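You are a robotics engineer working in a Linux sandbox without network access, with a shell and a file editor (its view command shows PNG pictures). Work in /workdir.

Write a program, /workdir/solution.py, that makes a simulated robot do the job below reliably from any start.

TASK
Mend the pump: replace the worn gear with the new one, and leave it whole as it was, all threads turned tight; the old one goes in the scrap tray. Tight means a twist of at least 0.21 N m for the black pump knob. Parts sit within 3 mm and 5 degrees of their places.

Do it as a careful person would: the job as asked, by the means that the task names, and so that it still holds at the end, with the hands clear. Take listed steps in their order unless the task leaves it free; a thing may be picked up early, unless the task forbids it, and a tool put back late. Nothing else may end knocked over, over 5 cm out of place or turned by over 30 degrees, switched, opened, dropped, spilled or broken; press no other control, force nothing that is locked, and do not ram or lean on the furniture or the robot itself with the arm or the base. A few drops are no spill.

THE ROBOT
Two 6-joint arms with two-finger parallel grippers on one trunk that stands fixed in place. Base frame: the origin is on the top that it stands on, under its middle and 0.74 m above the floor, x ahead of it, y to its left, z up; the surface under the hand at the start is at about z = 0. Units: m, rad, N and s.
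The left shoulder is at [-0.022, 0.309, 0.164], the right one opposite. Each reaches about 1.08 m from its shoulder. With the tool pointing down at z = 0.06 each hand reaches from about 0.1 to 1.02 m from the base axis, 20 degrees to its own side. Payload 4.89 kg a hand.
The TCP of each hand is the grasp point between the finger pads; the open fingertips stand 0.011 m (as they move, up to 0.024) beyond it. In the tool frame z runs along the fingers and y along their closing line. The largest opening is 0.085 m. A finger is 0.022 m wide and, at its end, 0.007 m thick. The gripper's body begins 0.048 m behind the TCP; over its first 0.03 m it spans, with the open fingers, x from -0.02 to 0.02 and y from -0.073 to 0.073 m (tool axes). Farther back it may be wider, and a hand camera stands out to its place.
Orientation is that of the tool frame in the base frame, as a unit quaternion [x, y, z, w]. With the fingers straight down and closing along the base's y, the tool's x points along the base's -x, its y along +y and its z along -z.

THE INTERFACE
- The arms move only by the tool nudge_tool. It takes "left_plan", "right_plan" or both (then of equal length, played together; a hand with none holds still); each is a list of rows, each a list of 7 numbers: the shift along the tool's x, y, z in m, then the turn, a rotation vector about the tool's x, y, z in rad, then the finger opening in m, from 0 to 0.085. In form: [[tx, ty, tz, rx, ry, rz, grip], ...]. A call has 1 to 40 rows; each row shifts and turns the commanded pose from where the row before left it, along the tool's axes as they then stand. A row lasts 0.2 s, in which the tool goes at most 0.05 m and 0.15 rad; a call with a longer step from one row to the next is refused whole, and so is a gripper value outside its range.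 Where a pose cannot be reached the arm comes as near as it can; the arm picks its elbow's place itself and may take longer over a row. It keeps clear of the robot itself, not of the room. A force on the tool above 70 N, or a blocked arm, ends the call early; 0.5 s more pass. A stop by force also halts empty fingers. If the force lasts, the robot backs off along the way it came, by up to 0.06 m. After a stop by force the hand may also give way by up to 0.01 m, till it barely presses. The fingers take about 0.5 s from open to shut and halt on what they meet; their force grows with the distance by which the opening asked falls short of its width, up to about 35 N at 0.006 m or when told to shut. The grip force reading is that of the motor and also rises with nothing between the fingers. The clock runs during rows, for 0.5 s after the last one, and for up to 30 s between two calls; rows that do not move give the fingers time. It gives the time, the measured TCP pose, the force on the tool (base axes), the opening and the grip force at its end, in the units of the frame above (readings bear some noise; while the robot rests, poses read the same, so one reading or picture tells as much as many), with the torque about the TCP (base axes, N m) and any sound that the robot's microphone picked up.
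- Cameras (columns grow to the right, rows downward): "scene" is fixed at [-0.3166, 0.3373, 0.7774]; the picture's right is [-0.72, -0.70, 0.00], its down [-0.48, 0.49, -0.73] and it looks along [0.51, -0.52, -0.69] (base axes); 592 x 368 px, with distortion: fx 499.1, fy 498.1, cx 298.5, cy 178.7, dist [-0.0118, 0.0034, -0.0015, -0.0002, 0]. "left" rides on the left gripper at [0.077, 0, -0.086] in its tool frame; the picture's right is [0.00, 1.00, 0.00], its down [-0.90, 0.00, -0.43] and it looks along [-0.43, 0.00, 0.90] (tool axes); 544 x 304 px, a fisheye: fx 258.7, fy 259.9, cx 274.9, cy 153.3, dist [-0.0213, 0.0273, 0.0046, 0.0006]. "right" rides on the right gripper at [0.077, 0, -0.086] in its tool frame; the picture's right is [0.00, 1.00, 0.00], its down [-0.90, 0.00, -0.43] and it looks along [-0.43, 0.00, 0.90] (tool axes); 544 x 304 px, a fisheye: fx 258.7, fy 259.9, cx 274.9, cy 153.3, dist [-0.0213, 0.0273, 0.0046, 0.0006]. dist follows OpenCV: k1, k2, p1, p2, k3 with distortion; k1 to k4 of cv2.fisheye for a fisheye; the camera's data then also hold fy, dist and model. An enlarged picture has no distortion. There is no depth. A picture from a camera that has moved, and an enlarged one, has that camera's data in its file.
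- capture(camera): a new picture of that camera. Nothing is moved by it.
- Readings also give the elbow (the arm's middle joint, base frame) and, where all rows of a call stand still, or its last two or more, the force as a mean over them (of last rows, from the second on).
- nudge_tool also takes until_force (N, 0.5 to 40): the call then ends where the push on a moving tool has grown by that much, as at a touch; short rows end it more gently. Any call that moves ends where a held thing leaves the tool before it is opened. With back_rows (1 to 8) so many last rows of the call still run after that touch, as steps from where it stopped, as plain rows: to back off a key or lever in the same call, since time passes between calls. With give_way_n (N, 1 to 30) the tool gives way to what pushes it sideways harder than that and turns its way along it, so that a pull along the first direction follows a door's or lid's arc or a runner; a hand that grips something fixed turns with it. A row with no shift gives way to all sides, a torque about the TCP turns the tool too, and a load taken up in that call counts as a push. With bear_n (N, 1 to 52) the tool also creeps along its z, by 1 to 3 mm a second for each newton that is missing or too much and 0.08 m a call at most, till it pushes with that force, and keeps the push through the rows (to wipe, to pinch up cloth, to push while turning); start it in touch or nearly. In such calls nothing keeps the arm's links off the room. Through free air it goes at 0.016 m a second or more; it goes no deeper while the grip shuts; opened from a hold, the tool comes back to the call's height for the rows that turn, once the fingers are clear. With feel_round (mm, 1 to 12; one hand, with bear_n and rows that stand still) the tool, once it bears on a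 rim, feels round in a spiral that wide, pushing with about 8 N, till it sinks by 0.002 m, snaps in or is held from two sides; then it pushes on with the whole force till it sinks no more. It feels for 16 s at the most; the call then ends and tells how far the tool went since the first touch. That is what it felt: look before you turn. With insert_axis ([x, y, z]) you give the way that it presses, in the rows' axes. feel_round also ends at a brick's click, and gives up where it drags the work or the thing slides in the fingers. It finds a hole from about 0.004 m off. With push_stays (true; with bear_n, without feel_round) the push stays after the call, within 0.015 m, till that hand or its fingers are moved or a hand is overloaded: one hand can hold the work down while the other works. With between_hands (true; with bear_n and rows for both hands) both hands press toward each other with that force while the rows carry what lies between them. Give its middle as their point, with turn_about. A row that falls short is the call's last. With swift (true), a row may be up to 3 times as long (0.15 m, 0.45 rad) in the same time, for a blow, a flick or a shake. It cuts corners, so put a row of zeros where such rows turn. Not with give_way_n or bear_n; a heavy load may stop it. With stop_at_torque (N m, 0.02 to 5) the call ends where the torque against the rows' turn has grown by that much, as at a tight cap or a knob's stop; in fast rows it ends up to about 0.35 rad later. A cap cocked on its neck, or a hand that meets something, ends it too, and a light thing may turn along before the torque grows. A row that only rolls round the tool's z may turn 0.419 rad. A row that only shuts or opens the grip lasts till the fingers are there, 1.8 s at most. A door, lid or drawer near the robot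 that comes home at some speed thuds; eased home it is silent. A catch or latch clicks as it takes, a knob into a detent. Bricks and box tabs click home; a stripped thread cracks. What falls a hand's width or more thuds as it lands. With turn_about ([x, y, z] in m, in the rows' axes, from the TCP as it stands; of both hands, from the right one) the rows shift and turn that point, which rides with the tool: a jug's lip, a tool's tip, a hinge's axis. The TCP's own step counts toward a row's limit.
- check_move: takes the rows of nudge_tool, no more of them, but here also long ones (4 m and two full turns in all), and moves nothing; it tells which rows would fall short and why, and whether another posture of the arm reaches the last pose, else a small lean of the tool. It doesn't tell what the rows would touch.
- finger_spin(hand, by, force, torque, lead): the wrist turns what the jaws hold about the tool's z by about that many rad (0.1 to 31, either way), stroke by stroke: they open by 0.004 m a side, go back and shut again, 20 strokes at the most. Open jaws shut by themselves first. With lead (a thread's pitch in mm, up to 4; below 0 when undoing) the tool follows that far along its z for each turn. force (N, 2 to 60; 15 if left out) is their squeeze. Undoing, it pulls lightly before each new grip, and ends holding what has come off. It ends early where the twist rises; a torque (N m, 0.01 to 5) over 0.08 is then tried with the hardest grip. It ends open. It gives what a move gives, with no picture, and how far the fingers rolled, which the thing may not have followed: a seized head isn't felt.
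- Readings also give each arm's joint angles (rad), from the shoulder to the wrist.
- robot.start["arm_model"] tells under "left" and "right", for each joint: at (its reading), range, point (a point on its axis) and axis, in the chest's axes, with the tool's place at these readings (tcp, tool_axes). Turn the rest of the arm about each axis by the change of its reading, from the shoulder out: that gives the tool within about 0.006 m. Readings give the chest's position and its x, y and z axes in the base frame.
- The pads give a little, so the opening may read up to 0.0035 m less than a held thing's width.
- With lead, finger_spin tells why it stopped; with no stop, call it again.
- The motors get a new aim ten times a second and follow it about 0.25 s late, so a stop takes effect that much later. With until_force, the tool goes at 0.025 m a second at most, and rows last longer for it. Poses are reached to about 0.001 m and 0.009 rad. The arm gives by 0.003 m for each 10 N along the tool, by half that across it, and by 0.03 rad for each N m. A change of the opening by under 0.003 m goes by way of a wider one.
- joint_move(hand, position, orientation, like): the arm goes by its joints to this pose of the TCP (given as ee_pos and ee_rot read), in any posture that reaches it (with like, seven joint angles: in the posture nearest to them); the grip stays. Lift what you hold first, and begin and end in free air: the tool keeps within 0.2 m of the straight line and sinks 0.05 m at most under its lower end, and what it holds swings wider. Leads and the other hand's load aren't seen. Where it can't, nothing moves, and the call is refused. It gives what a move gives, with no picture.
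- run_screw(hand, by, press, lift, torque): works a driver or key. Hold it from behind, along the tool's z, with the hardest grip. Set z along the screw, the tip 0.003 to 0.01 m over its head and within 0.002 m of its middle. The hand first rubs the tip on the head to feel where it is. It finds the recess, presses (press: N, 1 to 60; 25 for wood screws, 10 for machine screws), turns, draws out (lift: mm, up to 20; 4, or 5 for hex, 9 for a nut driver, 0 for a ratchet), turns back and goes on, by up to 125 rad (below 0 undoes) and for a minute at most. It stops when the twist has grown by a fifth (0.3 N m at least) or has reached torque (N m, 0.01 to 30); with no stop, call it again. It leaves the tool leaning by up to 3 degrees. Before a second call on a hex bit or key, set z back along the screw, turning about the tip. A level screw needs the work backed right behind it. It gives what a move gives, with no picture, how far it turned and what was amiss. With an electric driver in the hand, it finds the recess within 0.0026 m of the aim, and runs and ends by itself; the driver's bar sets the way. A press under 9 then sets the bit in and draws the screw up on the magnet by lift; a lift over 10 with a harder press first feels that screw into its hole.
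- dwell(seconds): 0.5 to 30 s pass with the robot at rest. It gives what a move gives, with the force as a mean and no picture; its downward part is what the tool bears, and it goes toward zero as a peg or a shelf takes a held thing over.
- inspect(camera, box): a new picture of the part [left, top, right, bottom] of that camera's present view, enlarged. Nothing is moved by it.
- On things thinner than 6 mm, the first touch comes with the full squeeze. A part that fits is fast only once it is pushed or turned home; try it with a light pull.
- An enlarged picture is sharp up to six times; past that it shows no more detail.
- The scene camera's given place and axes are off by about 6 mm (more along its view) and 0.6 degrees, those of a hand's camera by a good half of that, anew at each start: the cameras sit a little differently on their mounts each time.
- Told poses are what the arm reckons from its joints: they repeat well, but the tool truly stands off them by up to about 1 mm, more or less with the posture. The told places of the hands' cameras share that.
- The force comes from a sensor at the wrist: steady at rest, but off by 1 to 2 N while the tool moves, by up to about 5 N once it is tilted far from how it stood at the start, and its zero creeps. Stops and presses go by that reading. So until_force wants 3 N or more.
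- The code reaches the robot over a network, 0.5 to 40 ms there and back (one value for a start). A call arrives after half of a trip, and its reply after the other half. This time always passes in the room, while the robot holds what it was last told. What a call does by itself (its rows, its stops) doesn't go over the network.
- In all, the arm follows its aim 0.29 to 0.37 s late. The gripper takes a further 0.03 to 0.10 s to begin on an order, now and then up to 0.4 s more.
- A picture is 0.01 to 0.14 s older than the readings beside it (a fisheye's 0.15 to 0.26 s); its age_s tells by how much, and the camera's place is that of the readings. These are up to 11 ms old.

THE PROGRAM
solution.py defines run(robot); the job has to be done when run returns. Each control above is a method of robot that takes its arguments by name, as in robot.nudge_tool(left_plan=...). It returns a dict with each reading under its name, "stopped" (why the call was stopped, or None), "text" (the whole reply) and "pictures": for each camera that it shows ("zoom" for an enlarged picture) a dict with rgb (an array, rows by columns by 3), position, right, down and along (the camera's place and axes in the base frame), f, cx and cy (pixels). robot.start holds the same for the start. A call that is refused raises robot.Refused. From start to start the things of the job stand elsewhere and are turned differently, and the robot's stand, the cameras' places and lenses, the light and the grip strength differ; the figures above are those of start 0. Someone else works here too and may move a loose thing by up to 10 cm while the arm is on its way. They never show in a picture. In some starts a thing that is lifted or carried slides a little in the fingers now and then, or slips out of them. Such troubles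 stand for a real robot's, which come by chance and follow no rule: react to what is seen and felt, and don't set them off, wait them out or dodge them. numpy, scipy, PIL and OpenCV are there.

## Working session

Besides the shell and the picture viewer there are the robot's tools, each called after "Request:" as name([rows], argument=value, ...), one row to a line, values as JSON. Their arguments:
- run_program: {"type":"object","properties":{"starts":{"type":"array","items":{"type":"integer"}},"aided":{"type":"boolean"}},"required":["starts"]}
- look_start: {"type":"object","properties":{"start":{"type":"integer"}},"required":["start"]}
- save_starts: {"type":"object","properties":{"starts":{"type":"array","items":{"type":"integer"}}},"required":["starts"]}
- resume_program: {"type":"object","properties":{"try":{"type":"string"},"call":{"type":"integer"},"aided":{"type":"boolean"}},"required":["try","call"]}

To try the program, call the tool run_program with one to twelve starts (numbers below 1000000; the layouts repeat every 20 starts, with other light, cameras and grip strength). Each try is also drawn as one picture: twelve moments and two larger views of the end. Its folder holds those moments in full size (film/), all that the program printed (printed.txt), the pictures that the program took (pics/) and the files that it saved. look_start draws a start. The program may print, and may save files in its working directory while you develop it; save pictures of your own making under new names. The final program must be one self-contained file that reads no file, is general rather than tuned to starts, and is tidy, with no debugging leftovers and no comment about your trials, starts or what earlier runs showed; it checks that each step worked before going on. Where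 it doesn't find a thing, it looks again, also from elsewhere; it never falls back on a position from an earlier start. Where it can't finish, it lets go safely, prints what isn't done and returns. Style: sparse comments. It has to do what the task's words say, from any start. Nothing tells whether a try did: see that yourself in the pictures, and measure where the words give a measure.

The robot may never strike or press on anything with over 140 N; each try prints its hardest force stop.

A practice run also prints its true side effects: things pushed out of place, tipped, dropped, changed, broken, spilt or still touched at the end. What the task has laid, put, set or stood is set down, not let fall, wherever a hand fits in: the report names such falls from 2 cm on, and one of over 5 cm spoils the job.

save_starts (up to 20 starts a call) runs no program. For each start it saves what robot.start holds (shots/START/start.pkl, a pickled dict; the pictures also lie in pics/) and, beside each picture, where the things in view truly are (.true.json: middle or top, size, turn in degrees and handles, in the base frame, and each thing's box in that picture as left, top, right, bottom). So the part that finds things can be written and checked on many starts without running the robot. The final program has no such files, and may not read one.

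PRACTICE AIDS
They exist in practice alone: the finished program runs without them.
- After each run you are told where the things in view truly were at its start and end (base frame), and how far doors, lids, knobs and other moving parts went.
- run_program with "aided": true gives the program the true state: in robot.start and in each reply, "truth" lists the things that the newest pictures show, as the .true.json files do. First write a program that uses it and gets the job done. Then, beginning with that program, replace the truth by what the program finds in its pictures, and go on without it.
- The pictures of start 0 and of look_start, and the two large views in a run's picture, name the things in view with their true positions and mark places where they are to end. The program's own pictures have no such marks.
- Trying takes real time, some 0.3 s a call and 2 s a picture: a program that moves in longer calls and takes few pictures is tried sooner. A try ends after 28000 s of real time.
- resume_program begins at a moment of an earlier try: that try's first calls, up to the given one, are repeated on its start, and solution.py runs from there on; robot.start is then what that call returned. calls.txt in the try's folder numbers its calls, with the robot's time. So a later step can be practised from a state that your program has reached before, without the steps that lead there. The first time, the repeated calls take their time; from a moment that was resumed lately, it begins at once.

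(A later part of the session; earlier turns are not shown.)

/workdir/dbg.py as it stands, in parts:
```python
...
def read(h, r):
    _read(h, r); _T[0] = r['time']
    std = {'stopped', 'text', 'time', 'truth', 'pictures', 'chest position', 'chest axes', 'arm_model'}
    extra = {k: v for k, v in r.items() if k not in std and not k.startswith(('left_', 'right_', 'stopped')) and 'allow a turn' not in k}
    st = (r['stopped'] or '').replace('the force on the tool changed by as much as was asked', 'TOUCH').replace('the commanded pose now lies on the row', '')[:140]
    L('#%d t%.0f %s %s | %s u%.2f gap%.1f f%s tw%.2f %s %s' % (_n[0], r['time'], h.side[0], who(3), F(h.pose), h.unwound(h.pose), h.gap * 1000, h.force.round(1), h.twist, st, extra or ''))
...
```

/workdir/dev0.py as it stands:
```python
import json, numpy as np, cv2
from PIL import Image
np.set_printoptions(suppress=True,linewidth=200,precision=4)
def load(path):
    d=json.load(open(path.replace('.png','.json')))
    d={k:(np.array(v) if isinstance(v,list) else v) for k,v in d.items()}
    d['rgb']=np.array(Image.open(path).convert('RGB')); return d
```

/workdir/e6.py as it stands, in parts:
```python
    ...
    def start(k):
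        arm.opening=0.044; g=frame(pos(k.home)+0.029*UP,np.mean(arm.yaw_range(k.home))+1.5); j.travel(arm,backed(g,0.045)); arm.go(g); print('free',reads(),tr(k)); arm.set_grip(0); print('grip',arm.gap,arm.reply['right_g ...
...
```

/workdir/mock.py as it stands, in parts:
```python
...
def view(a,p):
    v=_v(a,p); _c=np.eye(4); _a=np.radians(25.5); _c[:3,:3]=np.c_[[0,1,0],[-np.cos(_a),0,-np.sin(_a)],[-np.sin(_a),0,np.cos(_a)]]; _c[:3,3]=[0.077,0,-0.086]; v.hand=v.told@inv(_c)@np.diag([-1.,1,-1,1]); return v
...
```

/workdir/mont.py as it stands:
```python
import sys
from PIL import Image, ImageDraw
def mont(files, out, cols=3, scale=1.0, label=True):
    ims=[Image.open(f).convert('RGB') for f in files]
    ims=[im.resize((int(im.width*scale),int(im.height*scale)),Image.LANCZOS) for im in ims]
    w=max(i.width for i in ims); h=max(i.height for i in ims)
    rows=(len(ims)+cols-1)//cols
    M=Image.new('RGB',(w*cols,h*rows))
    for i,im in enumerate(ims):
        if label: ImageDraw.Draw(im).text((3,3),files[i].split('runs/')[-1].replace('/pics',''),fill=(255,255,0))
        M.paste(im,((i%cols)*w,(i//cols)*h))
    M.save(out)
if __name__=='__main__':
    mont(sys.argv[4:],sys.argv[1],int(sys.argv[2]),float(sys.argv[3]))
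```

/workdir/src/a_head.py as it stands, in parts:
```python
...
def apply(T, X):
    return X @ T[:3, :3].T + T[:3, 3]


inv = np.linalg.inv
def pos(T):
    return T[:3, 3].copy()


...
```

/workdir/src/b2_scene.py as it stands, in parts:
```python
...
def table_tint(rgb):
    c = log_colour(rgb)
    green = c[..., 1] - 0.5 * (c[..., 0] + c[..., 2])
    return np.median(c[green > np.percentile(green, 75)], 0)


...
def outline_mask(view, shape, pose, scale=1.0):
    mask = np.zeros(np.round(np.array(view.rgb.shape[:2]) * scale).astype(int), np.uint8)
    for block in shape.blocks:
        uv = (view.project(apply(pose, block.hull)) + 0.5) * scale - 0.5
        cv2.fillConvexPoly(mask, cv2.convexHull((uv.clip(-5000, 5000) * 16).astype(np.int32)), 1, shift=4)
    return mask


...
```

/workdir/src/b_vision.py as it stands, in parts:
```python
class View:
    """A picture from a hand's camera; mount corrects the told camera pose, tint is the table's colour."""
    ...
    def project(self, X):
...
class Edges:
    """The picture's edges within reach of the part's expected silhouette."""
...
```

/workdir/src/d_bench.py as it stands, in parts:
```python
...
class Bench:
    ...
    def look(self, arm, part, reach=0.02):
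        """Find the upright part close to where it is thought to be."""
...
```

```bash
cd /workdir && ls runs/012_start1/pics | tr '\n' ' '; cat dev1.py; python - <<'E'
import pickle,numpy as np
s=pickle.load(open('shots/1/start.pkl','rb'))
np.set_printoptions(suppress=True,precision=4)
for side in ('left','right'):
    m=s['arm_model'][side]
    print(side,{k:np.array(v) for k,v in m.items()})
    print(s[side+'_elbow'], s[side+'_joint angles'], s[side+'_ee_pos'])
E
```

```text
000_left.json 000_left.png 000_right.json 000_right.png 000_scene.json 000_scene.png 007_right.json 007_right.png 012_left.json 012_left.png 019_zoom.json 019_zoom.png 023_zoom.json 023_zoom.png 026_zoom.json 026_zoom.png 030_zoom.json 030_zoom.png 155_zoom.json 155_zoom.png 169_right.json 169_right.png 173_zoom.json 173_zoom.png 181_zoom.json 181_zoom.png 189_zoom.json 189_zoom.png 192_zoom.json 192_zoom.png 203_right.json 203_right.png 206_right.json 206_right.png 211_zoom.json 211_zoom.png 215_zoom.json 215_zoom.png 218_zoom.json 218_zoom.png from dev0 import *
exec(open('/workdir/src/a_head.py').read()+open('/workdir/src/b_vision.py').read())
def draw(view,shape,pose,scale=1,im=None):
    im=cv2.resize(view.rgb,None,fx=scale,fy=scale,interpolation=cv2.INTER_CUBIC) if im is None else im
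    e=Edges(view,shape.look(view.rgb),shape,pose,0.0004)
    for p,q,w in zip(view.project(apply(pose,e.X)),e.uv,e.weight):
        cv2.circle(im,tuple(int(v) for v in np.round(((p+.5)*scale-.5))),1,(255,0,0) if w>0.25 else (255,255,0),-1)
    return im
def grid(ims,cols,out='/tmp/a.png'):
    h=max(i.shape[0] for i in ims); w=max(i.shape[1] for i in ims); rows=-(-len(ims)//cols)
    M=np.zeros((rows*h,cols*w,3),np.uint8)
    for k,i in enumerate(ims): M[k//cols*h:k//cols*h+i.shape[0],k%cols*w:k%cols*w+i.shape[1]]=i
    Image.fromarray(M).save(out)
FL=np.diag([-1.,1,-1,1])
_c=np.eye(4); _a=np.radians(25.5); _c[:3,:3]=np.c_[[0,1,0],[-np.cos(_a),0,-np.sin(_a)],[-np.sin(_a),0,np.cos(_a)]]; _c[:3,3]=[0.077,0,-0.086]
def hand_of(v): return v.told@inv(_c)@FL
def fmt(T): return '%s rot %s'%((pos(T)*1000).round(2),np.degrees(Rot.from_matrix(T[:3,:3]).as_euler('ZYX'))[::-1].round(2))
exec(open('/workdir/src/b2_scene.py').read())
def V(path,mount=np.zeros(6),gap=0.085):
    v=View(load(path),mount,None,gap); v.hand=hand_of(v); return v
left {'at': array([ 0.1375, -0.0302,  0.    ,  1.5226,  1.4914,  1.5722,  0.133 ]), 'range': array([[-2.9671,  2.9671],
       [-1.6581,  1.9548],
       [ 0.    ,  0.    ],
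       [ 0.0349,  2.8623],
       [-1.1519,  4.7648],
       [-2.9671,  2.9671],
       [-3.0543,  3.0543]]), 'point': array([[0.06  , 0.42  , 0.    ],
       [0.0411, 0.2833, 0.    ],
       [0.0411, 0.2833, 0.    ],
       [0.0463, 0.4148, 0.4248],
       [0.4334, 0.3612, 0.4556],
       [0.416 , 0.2354, 0.4556],
       [0.515 , 0.2219, 0.3555]]), 'axis': array([[ 0.    ,  0.    , -1.    ],
       [ 0.1371,  0.9906,  0.    ],
       [ 0.    ,  0.    ,  0.    ],
       [ 0.1371,  0.9906,  0.    ],
       [-0.1371, -0.9906,  0.    ],
       [ 0.9906, -0.1371, -0.001 ],
       [ 0.0008, -0.0015,  1.    ]]), 'slides': array([False, False, False, False, False, False, False]), 'tcp': array([0.5149, 0.2221, 0.2134]), 'tool_axes': array([[-1.    ,  0.0045,  0.0008],
       [ 0.0045,  1.    ,  0.0015],
       [-0.0008,  0.0015, -1.    ]])}
[0.0462, 0.4151, 0.589] [0.138, -0.03, 0.0, 1.522, 1.491, 1.573, 0.133] [0.5149, 0.2221, 0.3774]
right {'at': array([ 0.0237, -0.1419,  0.    ,  1.7254,  1.5834,  1.5703,  0.0244]), 'range': array([[-2.9671,  2.9671],
       [-1.6581,  1.9548],
       [ 0.    ,  0.    ],
       [ 0.0349,  2.8623],
       [-1.1519,  4.7648],
       [-2.9671,  2.9671],
       [-3.0543,  3.0543]]), 'point': array([[ 0.06  , -0.42  ,  0.    ],
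       [ 0.0567, -0.282 ,  0.    ],
       [ 0.0567, -0.282 ,  0.    ],
       [-0.0003, -0.4144,  0.4208],
       [ 0.3916, -0.4051,  0.4157],
       [ 0.3886, -0.2782,  0.4157],
       [ 0.4885, -0.2757,  0.3157]]), 'axis': array([[ 0.    ,  0.    ,  1.    ],
       [-0.0237,  0.9997,  0.    ],
       [ 0.    ,  0.    ,  0.    ],
       [-0.0237,  0.9997,  0.    ],
       [ 0.0237, -0.9997,  0.    ],
       [-0.9997, -0.0237,  0.0002],
       [-0.0003,  0.0006, -1.    ]]), 'slides': array([False, False, False, False, False, False, False]), 'tcp': array([ 0.4885, -0.2757,  0.1737]), 'tool_axes': array([[-1.    ,  0.0007,  0.0003],
       [ 0.0007,  1.    ,  0.0006],
       [-0.0003,  0.0006, -1.    ]])}
[0.0001, -0.4142, 0.5849] [0.024, -0.141, 0.0, 1.726, 1.583, 1.571, 0.024] [0.4884, -0.2759, 0.3375]
```

View /workdir/runs/012_start1/film/11_342s.png

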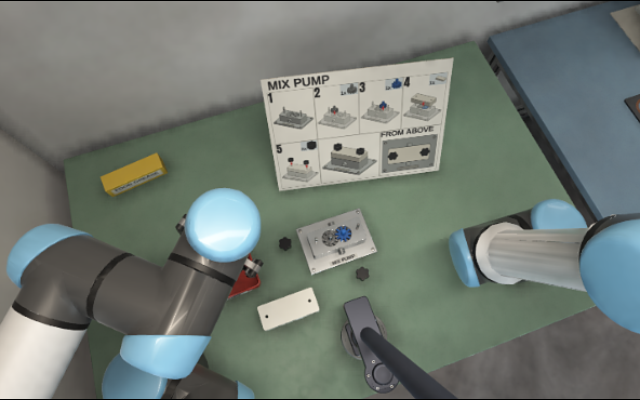

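```bash
cd /workdir && cat dev0.py; cat > dev1.py <<'E'
from dev0 import *
exec(open('/workdir/src/a_head.py').read()+open('/workdir/src/b_vision.py').read())
def draw(view,shape,pose,scale=1,im=None):
    im=cv2.resize(view.rgb,None,fx=scale,fy=scale,interpolation=cv2.INTER_CUBIC) if im is None else im
    e=Edges(view,shape.look(view.rgb),shape,pose,0.0004)
    for p,q,w in zip(view.project(apply(pose,e.X)),e.uv,e.weight):
        cv2.circle(im,tuple(int(v) for v in np.round(((p+.5)*scale-.5))),1,(255,0,0) if w>0.25 else (255,255,0),-1)
    return im
def grid(ims,cols,out='/tmp/a.png'):
    h=max(i.shape[0] for i in ims); w=max(i.shape[1] for i in ims); rows=-(-len(ims)//cols)
    M=np.zeros((rows*h,cols*w,3),np.uint8)
    for k,i in enumerate(ims): M[k//cols*h:k//cols*h+i.shape[0],k%cols*w:k%cols*w+i.shape[1]]=i
    Image.fromarray(M).save(out)
FL=np.diag([-1.,1,-1,1])
_c=np.eye(4); _a=np.radians(25.5); _c[:3,:3]=np.c_[[0,1,0],[-np.cos(_a),0,-np.sin(_a)],[-np.sin(_a),0,np.cos(_a)]]; _c[:3,3]=[0.077,0,-0.086]
def hand_of(v): return v.told@inv(_c)@FL
def fmt(T): return '%s rot %s'%((pos(T)*1000).round(2),np.degrees(Rot.from_matrix(T[:3,:3]).as_euler('ZYX'))[::-1].round(2))
exec(open('/workdir/src/b2_scene.py').read().split("FLIP =")[0])
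def tint_of(path): return table_tint(load(path)['rgb'][...,:3])
def V(path,mount=np.zeros(6),gap=0.085,tint=None,hand=None):
    v=View(load(path),mount,None,gap,tint); v.hand=hand_of(v) if hand is None else hand; return v
def outline(view,shape,pose,im=None,col=(255,0,0)):
    im=view.rgb.copy() if im is None else im
    m=outline_mask(view,shape,pose)
    cv2.drawContours(im,cv2.findContours(m,cv2.RETR_LIST,cv2.CHAIN_APPROX_NONE)[0],-1,col,1)
    return im
E
grep calibrate runs/012_start1/log.txt | cut -c1-250; cat runs/012_start1/pics/211_zoom.json; PYTHONPATH=.:$PYTHONPATH python mont.py /tmp/a.png 3 1 runs/012_start1/pics/{192_zoom,203_right,206_right,211_zoom,215_zoom,218_zoom}.png
```

```text
import json, numpy as np, cv2
from PIL import Image
np.set_printoptions(suppress=True,linewidth=200,precision=4)
def load(path):
    d=json.load(open(path.replace('.png','.json')))
    d={k:(np.array(v) if isinstance(v,list) else v) for k,v in d.items()}
    d['rgb']=np.array(Image.open(path).convert('RGB')); return d
    calibrate measure_pump<survey<<module> [ 1.55  1.35  0.12 -1.36 -7.04 -3.06] ['[230.1 -72.   70. ] y90.1 t0.0', '[230.1  30.4  70. ] y90.0 t0.0'] [0.78 0.91 0.66 0.99 0.89 0.77 0.88 0.82]
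{"position": [0.0489, -0.0373, 0.2469], "right": [-0.9477, 0.319, -0.0045], "down": [0.286, 0.8558, 0.4311], "along": [0.1414, 0.4072, -0.9023], "f": 479.8, "cx": 270.2, "cy": 162.0, "age_s": 0.182}
```

View /tmp/a.png

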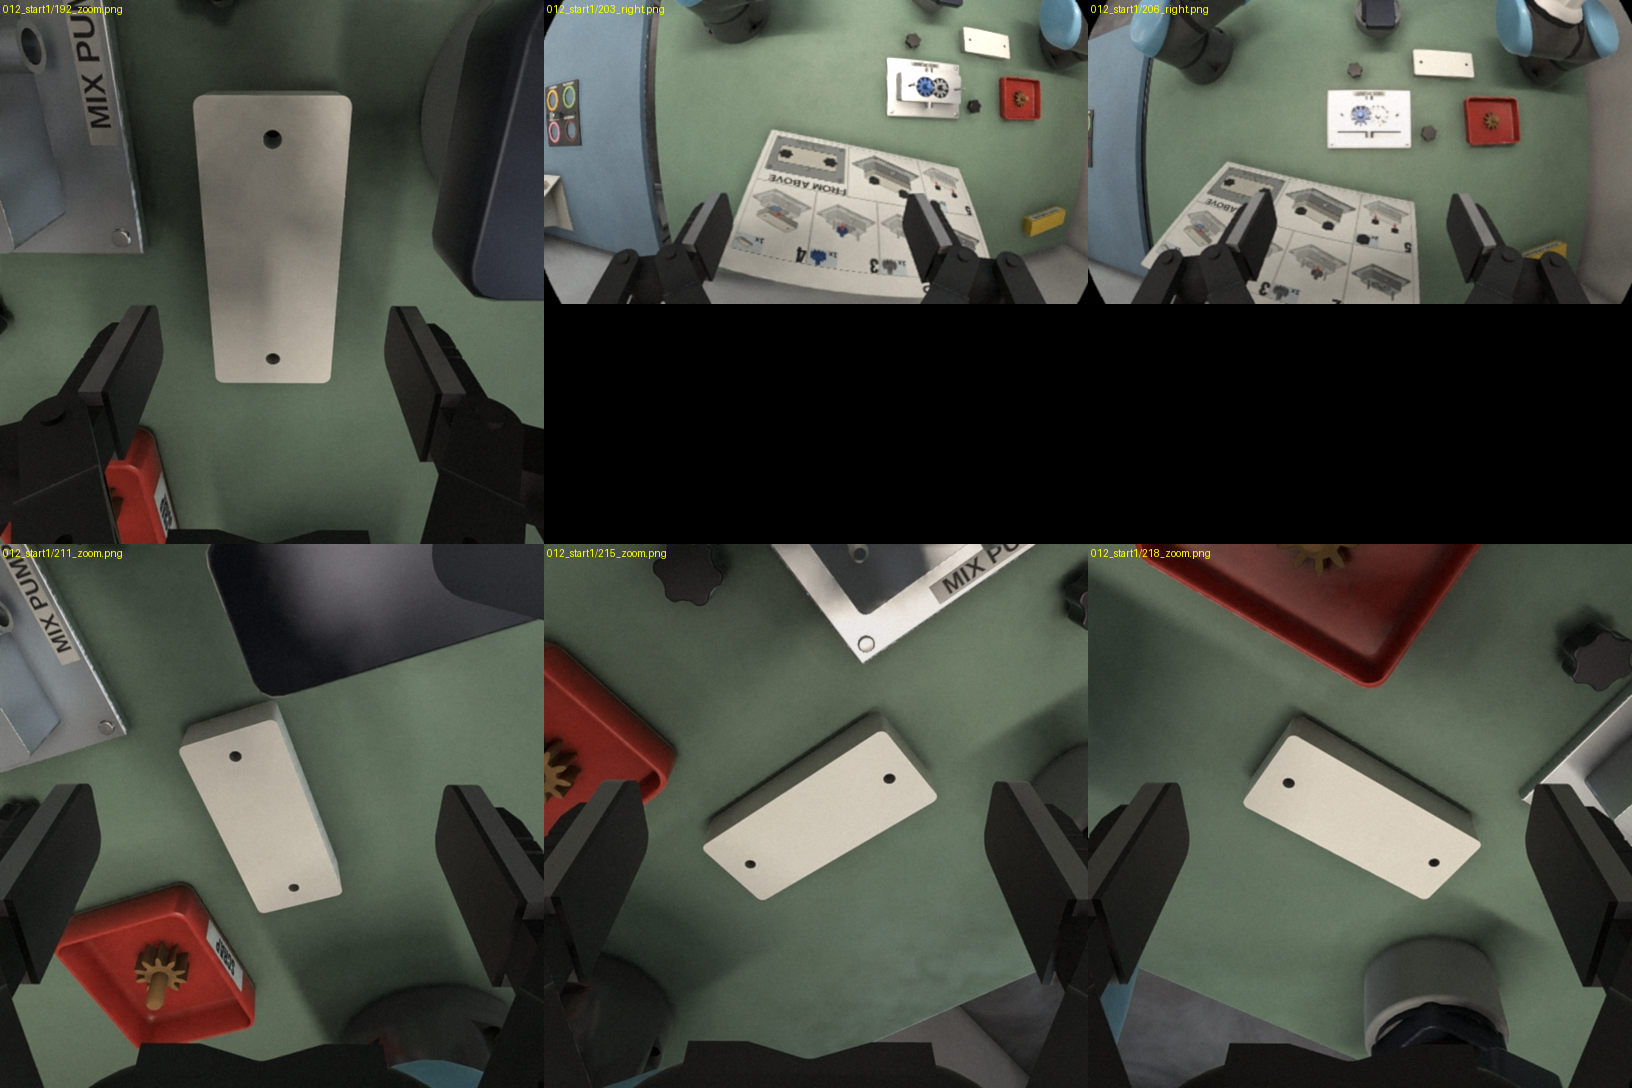

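```bash
cd /workdir && grep -v "truth" runs/012_start7/log.txt | cut -c1-170 | awk '/^    no/{n++; if(n<=1)print; next}{if(n>1)print "    (" n " refusals)"; n=0; print}' | grep -v "regrip_knob\|on_thread\|unscrew<remove\|screw_down<fit" | sed -n '1,215p'
```

```text
#0 t0 r __init__<__init__<<module> | [ 538.7 -155.2  356.3] y-0.0 t0.0 u0.00 gap85.0 f[0. 0. 0.] tw0.00  
#0 t0 l __init__<__init__<<module> | [575.4 413.2 381.6] y-0.1 t0.0 u-0.00 gap85.0 f[0. 0. 0.] tw0.00  
#1 t1 r go<survey<<module> | [ 538.3 -155.3  420.4] y-0.0 t0.1 u0.00 gap85.0 f[-0.1  0.1 -0.5] tw0.00  
#2 t2 l go<survey<<module> | [575.6 413.2 419.8] y-0.1 t0.0 u-0.00 gap85.0 f[ 0.  -0.2 -0.1] tw-0.01  
#3 t5 l go<make_way<reach | [329.8 299.8 599.3] y-0.1 t0.0 u-0.00 gap85.0 f[-0.9  0.2  0.4] tw-0.02  
#5 t8 r go<reach<overviews | [ 330.  -239.5  419.7] y-0.1 t16.1 u-0.00 gap85.0 f[-1.   0.3 -1.2] tw0.04  
#7 t11 r go<make_way<reach | [ 330.3 -300.1  599.5] y-0.0 t0.0 u-0.00 gap85.0 f[-0.8 -0.5  0.7] tw0.00  
#9 t13 l go<reach<overviews | [330.1 240.1 420. ] y-0.1 t16.3 u-0.00 gap85.0 f[ 0.2 -0.  -0.1] tw0.00  
    pump_sightings survey<<module><_run_code ['[284.  29.   0.] y90.0 t0.0', '[310.  25.   0.] y60.0 t0.0', '[314.  36.   0.] y125.5 t0.0']
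    sightings best_sighting<survey<<module> #10 scrap tray ['[289. 165.   0.] y0.0 t0.0']
    sightings best_sighting<survey<<module> #10 scrap tray ['[284.7 166.5   0. ] y180.0 t0.0']
    sightings best_sighting<survey<<module> #10 new gear ['[366.5  40.4   0. ] y36.9 t0.0']
    sightings best_sighting<survey<<module> #10 new gear ['[364.3  38.3   0. ] y71.6 t0.0']
#11 t18 l go<make_way<serves_pump | [329.9 299.6 600. ] y-0.1 t0.2 u-0.00 gap85.0 f[-1.2  0.1  0.6] tw-0.02  
#15 t22 r go<reach<measure_pump | [313.8  28.8 269.5] y-0.0 t0.0 u-0.00 gap85.0 f[0.4 0.  0.2] tw0.01  
#18 t25 r go<reach<measure_pump | [333.9  69.  144.9] y-0.0 t0.0 u-0.00 gap85.0 f[0.3 0.1 0.1] tw0.01  
#21 t28 r go<reach<measure_pump | [284.2  29.7 149.7] y90.2 t0.2 u1.57 gap85.0 f[ 0.   0.2 -0.4] tw0.01  
#24 t32 r go<reach<measure_pump | [264.2  68.9 145.2] y179.9 t0.3 u3.14 gap85.0 f[ 0.1 -0.4 -0.2] tw0.00  
    calibrate measure_pump<survey<<module> [-0.29 -2.55 -5.37  6.05 -6.46 -2.47] ['[279.5 -20.6  70. ] y90.1 t0.0', '[279.6  81.4  70. ] y90.1 t0.0'] [0.89 0.86 0.88 0.98
#27 t43 r go<reach<come_to_knob | [280.2 -20.9 144.2] y-124.1 t0.3 u-2.17 gap44.1 f[ 0.2  0.4 -0.6] tw0.03  
#28 t44 r go<reach<come_to_knob | [280.1 -20.9 144.2] y-124.1 t0.3 u-2.17 gap44.1 f[-0.1  0.5 -0.5] tw0.02  
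#29 t47 r feel<come_to_knob<unscrew | [280.  -20.7  99.5] y-124.1 t0.3 u-2.17 gap44.1 f[0. 0. 0.] tw0.00  
#61 t122 r feel<lift<unscrew | [279.5 -20.6 126.4] y-147.7 t0.2 u3.70 gap30.8 f[-0.1 -0.4 -0.6] tw-0.01  
#63 t126 r go<reach<set_down | [180.1   0.3  43.7] y-147.7 t0.2 u3.70 gap30.8 f[-0.2 -0.2 -0. ] tw0.02  
#64 t128 r feel<set_down<set_aside | [180.3   0.3  30.3] y-147.7 t0.2 u3.70 gap30.8 f[-0.4  0.2  1.1] tw0.02 stopped in row 5 (right hand): TOUCH; 's line, as far along a
#65 t129 r set_grip<release<set_down | [180.3   0.3  30.3] y-147.7 t0.2 u3.70 gap45.6 f[-0.2 -0.   0.4] tw0.02  
#66 t130 r go<release<set_down | [179.8  -0.1  80.4] y-147.7 t0.2 u3.70 gap45.6 f[-0.4 -0.2 -0.3] tw-0.01  
#68 t139 r go<reach<come_to_knob | [265.3  70.8 139.4] y-70.6 t0.3 u-1.23 gap44.1 f[-0.6 -0.3 -0.2] tw0.00  
#69 t141 r go<reach<come_to_knob | [279.7  81.4 144.9] y-115.8 t0.3 u-2.02 gap44.1 f[-0.5 -0.4 -0.2] tw0.03  
#70 t144 r feel<come_to_knob<unscrew | [279.8  81.9  99.1] y-115.7 t0.2 u-2.02 gap44.1 f[-0.7 -0.3  0.3] tw0.01  
#102 t219 r feel<lift<unscrew | [279.   81.3 126.2] y-139.4 t0.2 u3.85 gap31.6 f[-0.3  0.1 -0.9] tw0.02  
#104 t222 r go<reach<set_down | [178.9  60.2  44.4] y-139.5 t0.2 u3.85 gap31.6 f[ 0.   0.1 -0.2] tw0.03  
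#105 t224 r go<reach<set_down | [180.1  59.9  43. ] y-139.5 t0.2 u3.85 gap31.6 f[-0.1 -0.1 -0.2] tw0.02  
#106 t225 r feel<set_down<set_aside | [180.5  60.3  29.6] y-139.4 t0.2 u3.85 gap31.6 f[-0.1  0.3  0.6] tw0.03 stopped in row 5 (right hand): TOUCH; 's line, as far along 
#107 t226 r set_grip<release<set_down | [180.5  60.3  29.6] y-139.4 t0.2 u3.85 gap46.4 f[-0.1  0.1  0.2] tw0.02  
#108 t228 r go<release<set_down | [180.   59.8  79.1] y-139.4 t0.2 u3.85 gap46.4 f[-0.2 -0.3 -0.2] tw0.00  
#110 t233 r go<reach<hover_over | [279.1  30.  132.5] y90.0 t0.3 u1.57 gap70.6 f[-0.2  0.  -0.3] tw0.02  
#111 t234 r go<grasp<pick | [279.3  29.9 110.4] y90.0 t0.2 u1.57 gap70.6 f[0.  0.1 0.5] tw0.03  
#112 t236 r feel<grasp<pick | [279.3  29.9  70.6] y90.0 t0.2 u1.57 gap70.6 f[ 0.   0.2 -0.1] tw0.01  
#113 t238 r go<grasp<pick | [279.4  29.9  70.8] y90.0 t0.2 u1.57 gap70.6 f[ 0.   0.2 -0.1] tw0.01  
#114 t239 r set_grip<grasp<pick | [279.4  29.9  70.8] y90.1 t0.2 u1.57 gap56.2 f[-0.2 -0.1  0.6] tw-0.01  
#115 t242 r feel<lift<pick | [279.7  29.8 121.4] y90.0 t0.2 u1.57 gap56.2 f[-0.1  0.1 -3.2] tw0.01  
#117 t247 r go<reach<set_down | [390.3 -70.2  38.2] y90.1 t0.2 u1.57 gap56.2 f[-0.1  0.3 -2.5] tw0.03  
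#118 t249 r feel<set_down<set_aside | [390.  -70.3  24.7] y90.0 t0.3 u1.57 gap56.2 f[-0.1 -0.4 -2.3] tw0.04 stopped in row 5 (right hand): TOUCH; 's line, as far along as
#119 t250 r set_grip<release<set_down | [390.1 -70.4  24.7] y90.0 t0.3 u1.57 gap71.0 f[ 0.  -0.2 -0.6] tw0.04  
#120 t251 r go<release<set_down | [390.6 -70.   75.1] y90.0 t0.1 u1.57 gap71.0 f[-0.2 -0.2 -0.2] tw0.03  
#122 t254 r go<reach<gear_in_chamber | [279.4  83.6 124.8] y90.2 t0.1 u1.57 gap71.0 f[-0.1  0.  -0. ] tw0.02  
    match look<gear_in_chamber<find_worn_gear #123 worn gear 0.90 [279.5  14.   30. ] y0.0 t0.0
    refine look<gear_in_chamber<find_worn_gear #123 worn gear 0.90 [279.8  13.9  30. ] y0.0 t0.0
#125 t256 r go<reach<hover_over | [280.   14.3 134.3] y90.2 t0.1 u1.57 gap32.8 f[ 0.  -0.  -0.2] tw0.00  
#126 t257 r go<grasp<pick | [280.   13.5 112.2] y90.2 t0.1 u1.57 gap32.8 f[ 0.2 -0.1  0.4] tw0.03  
#127 t260 r feel<grasp<pick | [279.7  13.5  71. ] y90.2 t0.1 u1.57 gap32.8 f[ 0.2 -0.1  0.1] tw0.04  
#128 t261 r go<grasp<pick | [279.8  13.5  71.2] y90.2 t0.1 u1.57 gap32.8 f[ 0.  -0.1  0.1] tw0.03  
#129 t262 r set_grip<grasp<pick | [279.8  13.5  71.2] y90.2 t0.1 u1.57 gap12.1 f[ 0.  -0.   0.2] tw0.02  
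#130 t264 r feel<lift<pick | [279.7  13.3  99.9] y90.2 t0.1 u1.57 gap12.1 f[ 0.1  0.  -0.9] tw0.00  
#132 t268 r go<reach<set_down | [285.1 166.2  82. ] y90.2 t0.1 u1.57 gap12.1 f[-0.  -0.1 -0. ] tw0.02  
#133 t270 r feel<set_down<put_in_tray | [285.6 166.5  45.1] y90.2 t0.1 u1.57 gap12.1 f[-0.1  0.3  0.7] tw0.01 stopped in row 9 (right hand): TOUCH; 's line, as far along 
#134 t271 r set_grip<release<set_down | [285.6 166.5  45.1] y90.0 t0.1 u1.57 gap26.5 f[-0.2  0.2  0.2] tw0.01  
#135 t273 r go<release<set_down | [285.3 165.9  95.5] y90.0 t0.1 u1.57 gap26.5 f[-0.2 -0.  -0.3] tw0.01  
#138 t276 r go<reach<hover_over | [363.8  37.4 104.2] y90.0 t0.1 u1.57 gap32.4 f[ 0.1 -0.4 -0.2] tw0.00  
    match look<pick<fetch #139 new gear 0.92 [362.1  41.    0. ] y0.0 t0.0
    refine look<pick<fetch #139 new gear 0.99 [361.8  41.3  -0. ] y0.4 t0.0
#140 t277 r go<grasp<pick | [361.7  41.4  81.5] y90.2 t0.1 u1.57 gap32.4 f[-0.2  0.   0. ] tw0.02  
#141 t279 r feel<grasp<pick | [362.1  41.4  41.6] y90.2 t0.1 u1.57 gap32.4 f[-0.4 -0.2  0.2] tw0.01  
#142 t280 r go<grasp<pick | [362.1  41.4  41.8] y90.2 t0.1 u1.57 gap32.4 f[-0.3 -0.2  0.3] tw0.01  
#143 t281 r set_grip<grasp<pick | [362.1  41.4  41.9] y90.0 t0.1 u1.57 gap12.1 f[-0.3 -0.2  0.6] tw0.00  
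#144 t283 r feel<lift<pick | [362.1  41.5  61.9] y90.2 t0.1 u1.57 gap12.1 f[-0.2 -0.2 -1. ] tw0.01  
#146 t286 r go<reach<seat | [279.6  13.9 101.7] y89.5 t0.3 u1.56 gap12.1 f[ 0.2  0.4 -0.3] tw0.00  
    refine look_at_load<seat<fit #147 new gear 0.98 [ -0.    0.  -41.8] y-17.6 t0.1
    refine look_at_load<seat<fit #147 new gear 0.98 [ -0.    0.  -41.8] y-17.6 t0.1
    refine look_at_load<seat<fit #147 new gear 0.18 [ -0.   -0.1 -51.8] y-18.2 t0.1
#148 t287 r go<seat<fit | [279.6  14.   91.4] y89.6 t0.2 u1.56 gap12.1 f[ 0.   0.2 -0.1] tw0.03  
#149 t289 r feel<seat<fit | [279.7  14.1  72. ] y89.5 t0.2 u1.56 gap12.1 f[0.3 0.2 1. ] tw0.00 stopped in row 5 (right hand): TOUCH; 's line, as far along as the tool got
#150 t290 r set_grip<release<fit_gear | [279.7  14.1  71.9] y89.6 t0.2 u1.56 gap26.5 f[0.1 0.1 0.4] tw0.01  
#151 t291 r go<release<fit_gear | [279.7  13.9 121.9] y89.5 t0.2 u1.56 gap26.5 f[-0.2 -0.3 -0.1] tw0.00  
#153 t294 r go<reach<gear_in_chamber | [279.5  84.3 125.4] y90.0 t0.3 u1.57 gap26.5 f[-0.1  0.2 -0. ] tw0.01  
    match look<gear_in_chamber<fit_gear #154 new gear 0.82 [280.1  14.5  30. ] y0.0 t0.0
    refine look<gear_in_chamber<fit_gear #154 new gear 0.83 [279.9  14.1  30. ] y-0.1 t0.0
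#156 t296 r go<reach<hover_over | [389.9 -69.3  87. ] y90.0 t0.3 u1.57 gap69.8 f[-0.2 -0.  -0.1] tw0.02  
    match look<pick<fetch #157 cover 0.95 [390.  -69.5   0. ] y90.0 t0.0
    refine look<pick<fetch #157 cover 0.98 [390.1 -69.7   0. ] y90.0 t0.0
#158 t298 r go<grasp<pick | [389.8 -69.9  64.5] y90.0 t0.3 u1.57 gap69.8 f[-0.1  0.2  0.2] tw0.02  
#159 t300 r feel<grasp<pick | [390.  -70.1  24.5] y90.0 t0.4 u1.57 gap69.8 f[ 0.  -0.2  0.2] tw0.01  
#160 t301 r go<grasp<pick | [390.1 -70.1  24.8] y90.0 t0.3 u1.57 gap69.8 f[-0.  -0.   0.2] tw0.01  
#161 t303 r set_grip<grasp<pick | [389.8 -70.2  24.9] y90.0 t0.1 u1.57 gap56.2 f[-0.2 -0.1  0.9] tw0.05  
#162 t304 r feel<lift<pick | [389.7 -70.   36.3] y90.0 t0.2 u1.57 gap56.2 f[ 0.1 -0.1 -2.8] tw0.01  
#164 t309 r go<reach<seat | [279.1  29.8 123.1] y90.0 t0.2 u1.57 gap56.2 f[ 0.   0.  -2.6] tw0.01  
    refine look_at_load<seat<fit #165 cover 0.42 [  0.5   0.3 -24.8] y-0.0 t0.1
    refine look_at_load<seat<fit #165 cover 0.42 [  0.5   0.3 -24.8] y-0.0 t0.1
    refine look_at_load<seat<fit #165 cover 0.42 [  0.5   0.3 -24.8] y-0.0 t0.1
    refine look_at_load<seat<fit #165 cover 0.71 [ -0.4   0.7 -22.9] y0.6 t2.3
    refine look_at_load<seat<fit #165 cover 0.71 [ -0.5   0.7 -23. ] y0.6 t2.3
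    refine look_at_load<seat<fit #165 cover 0.69 [ -0.5   0.8 -23. ] y0.6 t2.2
#166 t310 r go<seat<fit | [280.2  30.5 111.3] y89.5 t0.2 u1.56 gap56.2 f[ 0.1 -0.1 -2.5] tw0.01  
#167 t313 r feel<seat<fit | [279.7  30.8  70.8] y89.5 t0.2 u1.56 gap56.2 f[-0.1  0.  -2.1] tw0.02 stopped in row 10 (right hand): TOUCH; 's line, as far along as the tool
#168 t314 r set_grip<release<fit_cover | [279.7  30.8  70.8] y89.5 t0.2 u1.56 gap71.0 f[-0.1  0.1 -0.6] tw0.01  
#169 t315 r go<release<fit_cover | [280.   30.5 121.1] y89.5 t0.1 u1.56 gap71.0 f[-0.2 -0.3 -0.4] tw-0.02  
#171 t319 r go<reach<hover_over | [179.3   0.4  90.2] y149.3 t0.1 u2.61 gap51.5 f[ 0.5 -0.1  0. ] tw0.02  
    match look<pick<fetch #172 knob 0.82 [180.4   0.4   0. ] y45.0 t0.0
    refine look<pick<fetch #172 knob 0.87 [179.9   0.6  -0. ] y44.4 t0.0
#173 t320 r go<grasp<pick | [180.4   0.8  69.3] y149.3 t0.1 u2.61 gap51.5 f[ 0.2 -0.2  0. ] tw0.02  
#174 t322 r feel<grasp<pick | [180.1   0.9  28.6] y149.3 t0.1 u2.61 gap51.5 f[ 0.2 -0.3  0.5] tw0.01  
#175 t324 r go<grasp<pick | [180.1   1.   28.8] y149.3 t0.1 u2.61 gap51.5 f[ 0.2 -0.4  0.3] tw0.01  
#176 t325 r set_grip<grasp<pick | [180.    1.   28.8] y149.3 t0.1 u2.61 gap0.0 f[ 0.2 -0.4  0.3] tw0.01  
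#177 t326 r set_grip<grasp<pick | [180.    1.   28.7] y149.3 t0.1 u2.61 gap52.3 f[ 0.2 -0.4  0.2] tw0.01  
#178 t328 r go<grasp<pick | [180.    0.7  69.1] y149.3 t0.1 u2.61 gap52.3 f[-0.2 -0.2 -0.3] tw0.02  
#180 t334 r go<reach<overviews | [ 329.9 -240.1  419.9] y0.2 t16.1 u0.00 gap85.0 f[-0.8  0.3 -1.2] tw0.04  
#183 t336 r go<reach<overviews | [329.5 -30.3 419.7] y0.2 t25.7 u0.00 gap85.0 f[-1.6  0.7 -1.4] tw0.03  
    spots likely_spots<locate<pick #184 knob [(array([ 452., -588.,   12.]), 0.46), (array([ 312., -588.,   12.]), 0.45), (array([ 416., -588.,   12.]), 0.45), (array([ 3
    no can<route<reach right hand would fall short: row 4, 5 (row 4: the arm would meet the robot's body; short by 0.013 m and 0.035 
    (4 refusals)
#190 t341 r go<reach<views_round | [  5.7 -87.8 161.6] y76.1 t0.0 u1.33 gap85.0 f[ 0.3 -0.2 -0.3] tw0.02  
#193 t345 r go<reach<views_round | [124.7 -38.3 161.2] y147.4 t0.2 u2.57 gap85.0 f[ 0.1  0.  -0.3] tw0.01  
#196 t348 r go<reach<views_round | [116.9  89.7 162.5] y-140.6 t0.3 u3.83 gap85.0 f[ 0.3 -0.1 -0.4] tw0.00  
    fit_freely locate<pick<fetch #197 knob n3 spot [32. 20. 12.] -> 0.03 [14.4  1.7 29.5] y-8.2 t39.2 axis [ 0.39 -0.5   0.77] mid [20.36 -5.94 41.33]
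    no can<route<reach right hand would fall short: row 4, 5, 6 (row 4: the arm would meet the other arm; short by 0.091 m and 1.03 r
#200 t358 r go<reach<overviews | [329.2 151.3 420. ] y0.0 t22.7 u-0.00 gap85.0 f[-1.2  0.2 -1.3] tw0.03  
#201 t360 r go<reach<overviews | [329.7 149.9 420.1] y0.0 t22.7 u0.00 gap85.0 f[-1.1  0.4 -1.5] tw0.05  
    spots likely_spots<locate<pick #202 knob [(array([ 456., -584.,   12.]), 0.38), (array([ 344., -584.,   12.]), 0.37), (array([ 424., -584.,   12.]), 0.37), (array([ 2
#204 t365 r go<reach<views_round | [-23.8  80.7 234.8] y-66.8 t0.4 u-1.17 gap85.0 f[ 0.4  0.2 -0. ] tw0.01  
    no can<route<reach right hand would fall short: row 2, 3 (row 2: the arm would meet the robot's body; short by 0.128 m and 1.239 
    (26 refusals)
#232 t370 r go<make_way<reach | [ 329.8 -299.7  600.3] y-0.1 t0.2 u-0.00 gap85.0 f[-0.5 -0.2  0.6] tw0.00  
#234 t373 l go<reach<overviews | [330.3 239.5 419.8] y0.0 t15.7 u0.00 gap85.0 f[ 0. -0. -0.] tw0.02  
    spots likely_spots<locate<pick #235 knob [(array([ 580., -560.,   24.]), 0.45), (array([ 572., -544.,   36.]), 0.44), (array([ 564., -524.,   48.]), 0.44), (array([ 5
#236 t376 l go<make_way<reach | [330.1 300.5 599.6] y-0.1 t0.3 u-0.00 gap85.0 f[-1.1 -0.   0.8] tw0.00  
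    no can<route<reach right hand would fall short: row 3, 4 (row 3: the arm would meet the other arm; short by 0.007 m and 0.017 rad
    (4 refusals)
#242 t381 r go<reach<views_round | [ 83.6 -70.2 162.8] y63.9 t0.1 u1.12 gap85.0 f[ 0.1  0.  -0. ] tw0.01  
#245 t384 r go<reach<views_round | [209.9 -49.6 162.2] y135.4 t0.2 u2.36 gap85.0 f[-0.   0.2  0. ] tw0.02  
#248 t387 r go<reach<views_round | [230.3  78.7 162.7] y-152.9 t0.2 u3.61 gap85.0 f[ 0.2 -0.3 -0.2] tw-0.01  
    fit_freely locate<pick<fetch #249 knob n3 spot [132.  28.  12.] -> 0.85 [134.5  27.9  26.2] y-135.8 t165.5 axis [-0.22 -0.12 -0.97] mid [131.13  26.09  11.41]
    no can<route<reach right hand would fall short: row 3, 4, 5, 6 (row 3: the arm would meet the robot's body; short by 0.014 m and 
    (4 refusals)
#255 t397 r go<reach<hover_over | [121.9  21.8  90.6] y29.4 t14.4 u0.51 gap52.3 f[ 0.9 -0.3  0.5] tw0.01  
#256 t398 r go<grasp<pick | [126.8  23.6  69.6] y29.4 t14.4 u0.51 gap52.3 f[ 0.6 -0.1  0.5] tw0.01  
#257 t400 r feel<grasp<pick | [127.1  23.7  30.5] y29.4 t14.4 u0.51 gap52.3 f[ 0.7 -0.1  0.7] tw0.03  
#258 t401 r go<grasp<pick | [127.1  23.7  30.7] y29.4 t14.4 u0.51 gap52.3 f[0.5 0.1 0.7] tw0.02  
#259 t403 r go<grasp<pick | [127.1  23.7  30.6] y29.4 t14.4 u0.51 gap52.3 f[0.6 0.1 0.6] tw0.02  
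#260 t404 r set_grip<grasp<pick | [127.1  23.7  30. ] y29.1 t14.4 u0.51 gap30.4 f[ 0.7 -0.   0.8] tw0.03  
#261 t405 r feel<lift<pick | [126.9  23.6  42.3] y29.1 t14.4 u0.51 gap30.4 f[ 0.6 -0.1 -0.6] tw-0.01  
    no can<route<reach right hand would fall short: row 5 (row 5: the arm would meet the robot's body; short by 0.014 m and 0.035 rad
    (4 refusals)
#267 t409 r go<reach<set_down | [114.9 117.8  38.9] y29.2 t61.0 u0.51 gap30.4 f[-3.3  0.2 -3.6] tw0.22  
#268 t411 r feel<set_down<set_aside | [115.2 118.4  26.4] y29.1 t60.6 u0.51 gap30.4 f[-4.3  0.  -1.1] tw0.25 stopped in row 5 (right hand): TOUCH; 's line, as far along a
#269 t412 r set_grip<release<set_down | [114.5 118.7  26.7] y29.0 t60.7 u0.51 gap45.6 f[-3.6  0.2 -1.5] tw0.25  
#270 t413 r go<release<set_down | [114.4 118.4  76.3] y29.1 t61.2 u0.51 gap45.6 f[-3.6  0.7 -3.3] tw0.31  
#272 t417 r go<reach<overviews | [ 329.1 -240.3  420.2] y-0.2 t16.1 u-0.00 gap85.0 f[-1.2  0.4 -1.2] tw0.01  
#275 t420 r go<reach<overviews | [329.6 -30.9 419.5] y-0.4 t25.8 u-0.01 gap85.0 f[-1.7  1.1 -1.5] tw0.05  
    spots likely_spots<locate<pick #276 knob [(array([108., 112.,  12.]), 0.47), (array([ 300., -588.,   12.]), 0.46), (array([ 440., -588.,   12.]), 0.44), (array([ 408.
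    no can<route<reach right hand would fall short: row 4, 5 (row 4: the arm would meet the other arm; short by 0.068 m and 0.209 rad
    (4 refusals)
#282 t425 r go<reach<views_round | [ 71.2   7.9 161.9] y70.4 t0.1 u1.23 gap85.0 f[ 0.1  0.2 -0.3] tw0.01  
#285 t428 r go<reach<views_round | [195.   44.  161.9] y142.1 t0.2 u2.48 gap85.0 f[-0.1 -0.2 -0.5] tw0.01  
#288 t431 r go<reach<views_round | [200.3 172.8 161.3] y-146.3 t0.1 u3.73 gap85.0 f[ 0.  -0.1 -0.3] tw0.00  
    fit_freely locate<pick<fetch #289 knob n3 spot [108. 112.  12.] -> 0.81 [ 99.  106.4  15. ] y20.8 t90.1 axis [ 0.77  0.64 -0.  ] mid [110.72 116.09  14.99]
#291 t436 r go<reach<hover_over | [124.  127.   90.8] y-140.4 t25.9 u3.83 gap52.3 f[-1.3  0.  -1.1] tw0.05  
#292 t437 r go<grasp<pick | [115.9 120.7  71.3] y-140.4 t25.7 u3.83 gap52.3 f[-0.9  0.2 -1.4] tw0.07  
#293 t440 r feel<grasp<pick | [116.1 120.6  31.8] y-140.4 t25.7 u3.83 gap52.3 f[-1.2  0.  -1.2] tw0.08  
#294 t441 r go<grasp<pick | [116.1 120.6  31.9] y-140.4 t25.7 u3.83 gap52.3 f[-1.1 -0.  -1.2] tw0.06  
#295 t442 r set_grip<grasp<pick | [116.1 120.6  31.8] y-140.4 t25.7 u3.83 gap32.8 f[-1.1  0.1 -1.2] tw0.06  
#296 t444 r feel<lift<pick | [116.2 121.1  43.9] y-140.4 t25.7 u3.83 gap32.8 f[-1.3  0.  -1.7] tw0.07  
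    no can<route<reach right hand would fall short: row 3, 4, 5, 6 (row 3: the arm would meet the robot's body; short by 0.003 m and 
    (42 refusals)
#340 t454 r go<reach<set_down | [137.    9.5  49.7] y-7.0 t49.9 u-0.12 gap32.8 f[-3.1  1.5 -3. ] tw0.15  
#341 t458 r go<reach<set_down | [141.5 -12.3  36.3] y-50.4 t64.6 u-0.88 gap32.8 f[-2.9  1.7 -2.7] tw-0.11  
#342 t460 r feel<set_down<set_aside | [140.5 -13.   19.9] y-50.3 t64.3 u-0.88 gap30.4 f[-2.7  2.  -0.9] tw-0.09 stopped in row 5 (right hand): TOUCH; 's line, as far alon
#343 t461 r set_grip<release<set_down | [140.5 -13.1  19.9] y-50.3 t64.3 u-0.88 gap45.6 f[-2.7  1.7 -2.3] tw-0.11  
#344 t462 r go<release<set_down | [140.7 -13.2  69.9] y-50.5 t64.3 u-0.88 gap45.6 f[-2.9  1.4 -2.9] tw-0.12  
#346 t466 r go<reach<hover_over | [129.4   0.6  91.2] y-50.4 t0.2 u-0.88 gap51.5 f[ 0.3  0.  -0.6] tw0.00  
    match look<pick<fetch #347 knob 0.90 [130.3   0.7   0. ] y25.0 t0.0
    refine look<pick<fetch #347 knob 0.93 [130.2   0.5  -0. ] y23.9 t0.0
#348 t467 r go<grasp<pick | [129.2   0.6  69.1] y-50.4 t0.2 u-0.88 gap51.5 f[ 0.1 -0.1  0.1] tw0.02  
#349 t469 r feel<grasp<pick | [130.5   0.9  29. ] y-50.4 t0.3 u-0.88 gap51.5 f[ 0.1  0.  -0.2] tw0.01  
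#350 t470 r go<grasp<pick | [130.5   0.8  29.1] y-50.4 t0.3 u-0.88 gap51.5 f[ 0.2  0.1 -0.1] tw0.02  
#351 t472 r set_grip<grasp<pick | [130.5   0.8  29.2] y-50.4 t0.3 u-0.88 gap30.4 f[ 0.1 -0.   0. ] tw0.00  
#352 t473 r feel<lift<pick | [130.2   0.6  41.1] y-50.4 t0.3 u-0.88 gap30.4 f[ 0.2  0.2 -0.8] tw-0.01  
#354 t482 r go<reach<seat | [279.3 -20.6 128.6] y-153.7 t0.3 u3.60 gap30.4 f[-0.1  0.1 -0.4] tw0.00  
#355 t483 r go<reach<seat | [279.  -20.9 128.1] y-153.7 t0.3 u3.60 gap30.4 f[ 0.1  0.3 -0.5] tw0.00  
    refine look_at_load<seat<fit #356 knob 0.84 [  0.1  -0.1 -29.1] y134.7 t0.3
    refine look_at_load<seat<fit #356 knob 0.85 [  0.1  -0.1 -29.2] y134.7 t0.3
    refine look_at_load<seat<fit #356 knob 0.08 [  0.2  -0.  -35.7] y134.3 t0.3
#357 t484 r go<seat<fit | [279.3 -20.8 118.5] y-153.2 t0.2 u3.61 gap30.4 f[ 0.2  0.  -0.2] tw0.01  
#358 t486 r feel<seat<fit | [280.4 -20.9 105.2] y-153.2 t0.2 u3.61 gap30.4 f[0.4 0.5 0.6] tw0.00 stopped in row 4 (right hand): TOUCH; 's line, as far along as the tool g
#390 t566 r tighten<fit_knob<<module> | [279.  -21.   99.5] y-179.5 t0.2 u3.15 gap30.4 f[-0.9 -1.   2.5] tw-0.42 stopped in row 13 (right hand): the torque grew by the am
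#391 t567 r set_grip<release<fit_knob | [279.1 -21.1  99.4] y-178.7 t0.2 u3.16 gap45.6 f[ 0.4  0.1 -0.2] tw0.02  
#392 t569 r go<release<fit_knob | [278.7 -21.2 149.6] y-178.7 t0.2 u3.16 gap45.6 f[ 0.5 -0.3 -0.1] tw0.01  
#394 t571 r go<reach<hover_over | [179.3  59.7  91.8] y-178.7 t0.2 u3.16 gap51.5 f[ 0.8 -0.2 -0. ] tw0.01  
    match look<pick<fetch #395 knob 0.86 [180.4  60.4   0. ] y45.0 t0.0
    refine look<pick<fetch #395 knob 0.90 [180.   60.4  -0. ] y43.8 t0.0
#396 t572 r go<grasp<pick | [179.3  59.8  69.5] y-178.7 t0.2 u3.16 gap51.5 f[ 0.5 -0.1  0.2] tw0.02  
#397 t575 r feel<grasp<pick | [179.5  60.   28.9] y-178.7 t0.2 u3.16 gap51.5 f[0.4 0.  0.1] tw0.03  
#398 t576 r go<grasp<pick | [179.5  59.9  28.9] y-178.7 t0.2 u3.16 gap51.5 f[ 0.6 -0.   0.2] tw0.03  
#399 t577 r set_grip<grasp<pick | [179.5  59.9  29.1] y-178.7 t0.2 u3.16 gap30.8 f[ 0.4 -0.1  0.6] tw0.03  
#400 t578 r feel<lift<pick | [179.4  59.6  40.5] y-178.7 t0.2 u3.16 gap30.8 f[ 0.6 -0.1 -0.6] tw0.00  
#402 t582 r go<reach<seat | [278.5  80.5 127.8] y-145.4 t0.0 u3.74 gap30.8 f[ 0.4 -0.2 -0.6] tw0.02  
    refine look_at_load<seat<fit #403 knob 0.88 [ -0.7  -0.2 -29. ] y42.7 t0.2
    refine look_at_load<seat<fit #403 knob 0.88 [ -0.7  -0.2 -29. ] y42.7 t0.2
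    refine look_at_load<seat<fit #403 knob 0.10 [ -0.7   0.1 -39.3] y43.6 t0.2
#404 t584 r go<seat<fit | [278.6  80.5 117.9] y-145.4 t0.0 u3.74 gap30.8 f[ 0.7 -0.2 -0.3] tw0.03  
#405 t585 r feel<seat<fit | [278.9  80.8 105.1] y-145.4 t0.0 u3.74 gap30.8 f[ 0.7 -0.2  0.4] tw0.05 stopped in row 4 (right hand): TOUCH; 's line, as far along as the too
#438 t668 r tighten<fit_knob<<module> | [279.4  80.8  99.7] y-174.8 t0.1 u3.23 gap30.4 f[0.8 2.2 0.1] tw-0.30 stopped in row 14 (right hand): the torque grew by the amoun
#439 t669 r set_grip<release<fit_knob | [279.3  80.9  99.7] y-174.0 t0.2 u3.25 gap45.6 f[ 0.2 -0.  -0.1] tw0.00  
#440 t671 r go<release<fit_knob | [279.   80.8 150.1] y-174.0 t0.1 u3.25 gap45.6 f[ 0.1 -0.4 -0.2] tw0.00  
#442 t677 r go<reach<check_result | [279.8  30.5 159.3] y0.3 t0.1 u0.01 gap45.6 f[ 0.2 -0.1  0. ] tw0.01  
    match look<check_result<<module> #443 knob 0.90 [279.5 -20.6  70. ] y15.0 t0.0
    refine look<check_result<<module> #443 knob 0.88 [279.5 -20.8  70. ] y15.4 t0.0
    match look<check_result<<module> #444 knob 0.46 [278.7  79.2  70. ] y55.0 t0.0
    refine look<check_result<<module> #444 knob 0.71 [279.5  81.4  70. ] y50.0 t0.0
#445 t679 r go<withdraw<<module> | [279.2  29.8 300. ] y0.3 t0.1 u0.01 gap45.6 f[ 0.  -0.7 -0.3] tw0.02  
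#446 t680 l go<withdraw<<module> | [330.  300.5 599.7] y-0.1 t0.4 u-0.00 gap85.0 f[-0.2  0.1 -0.3] tw-0.01  
```

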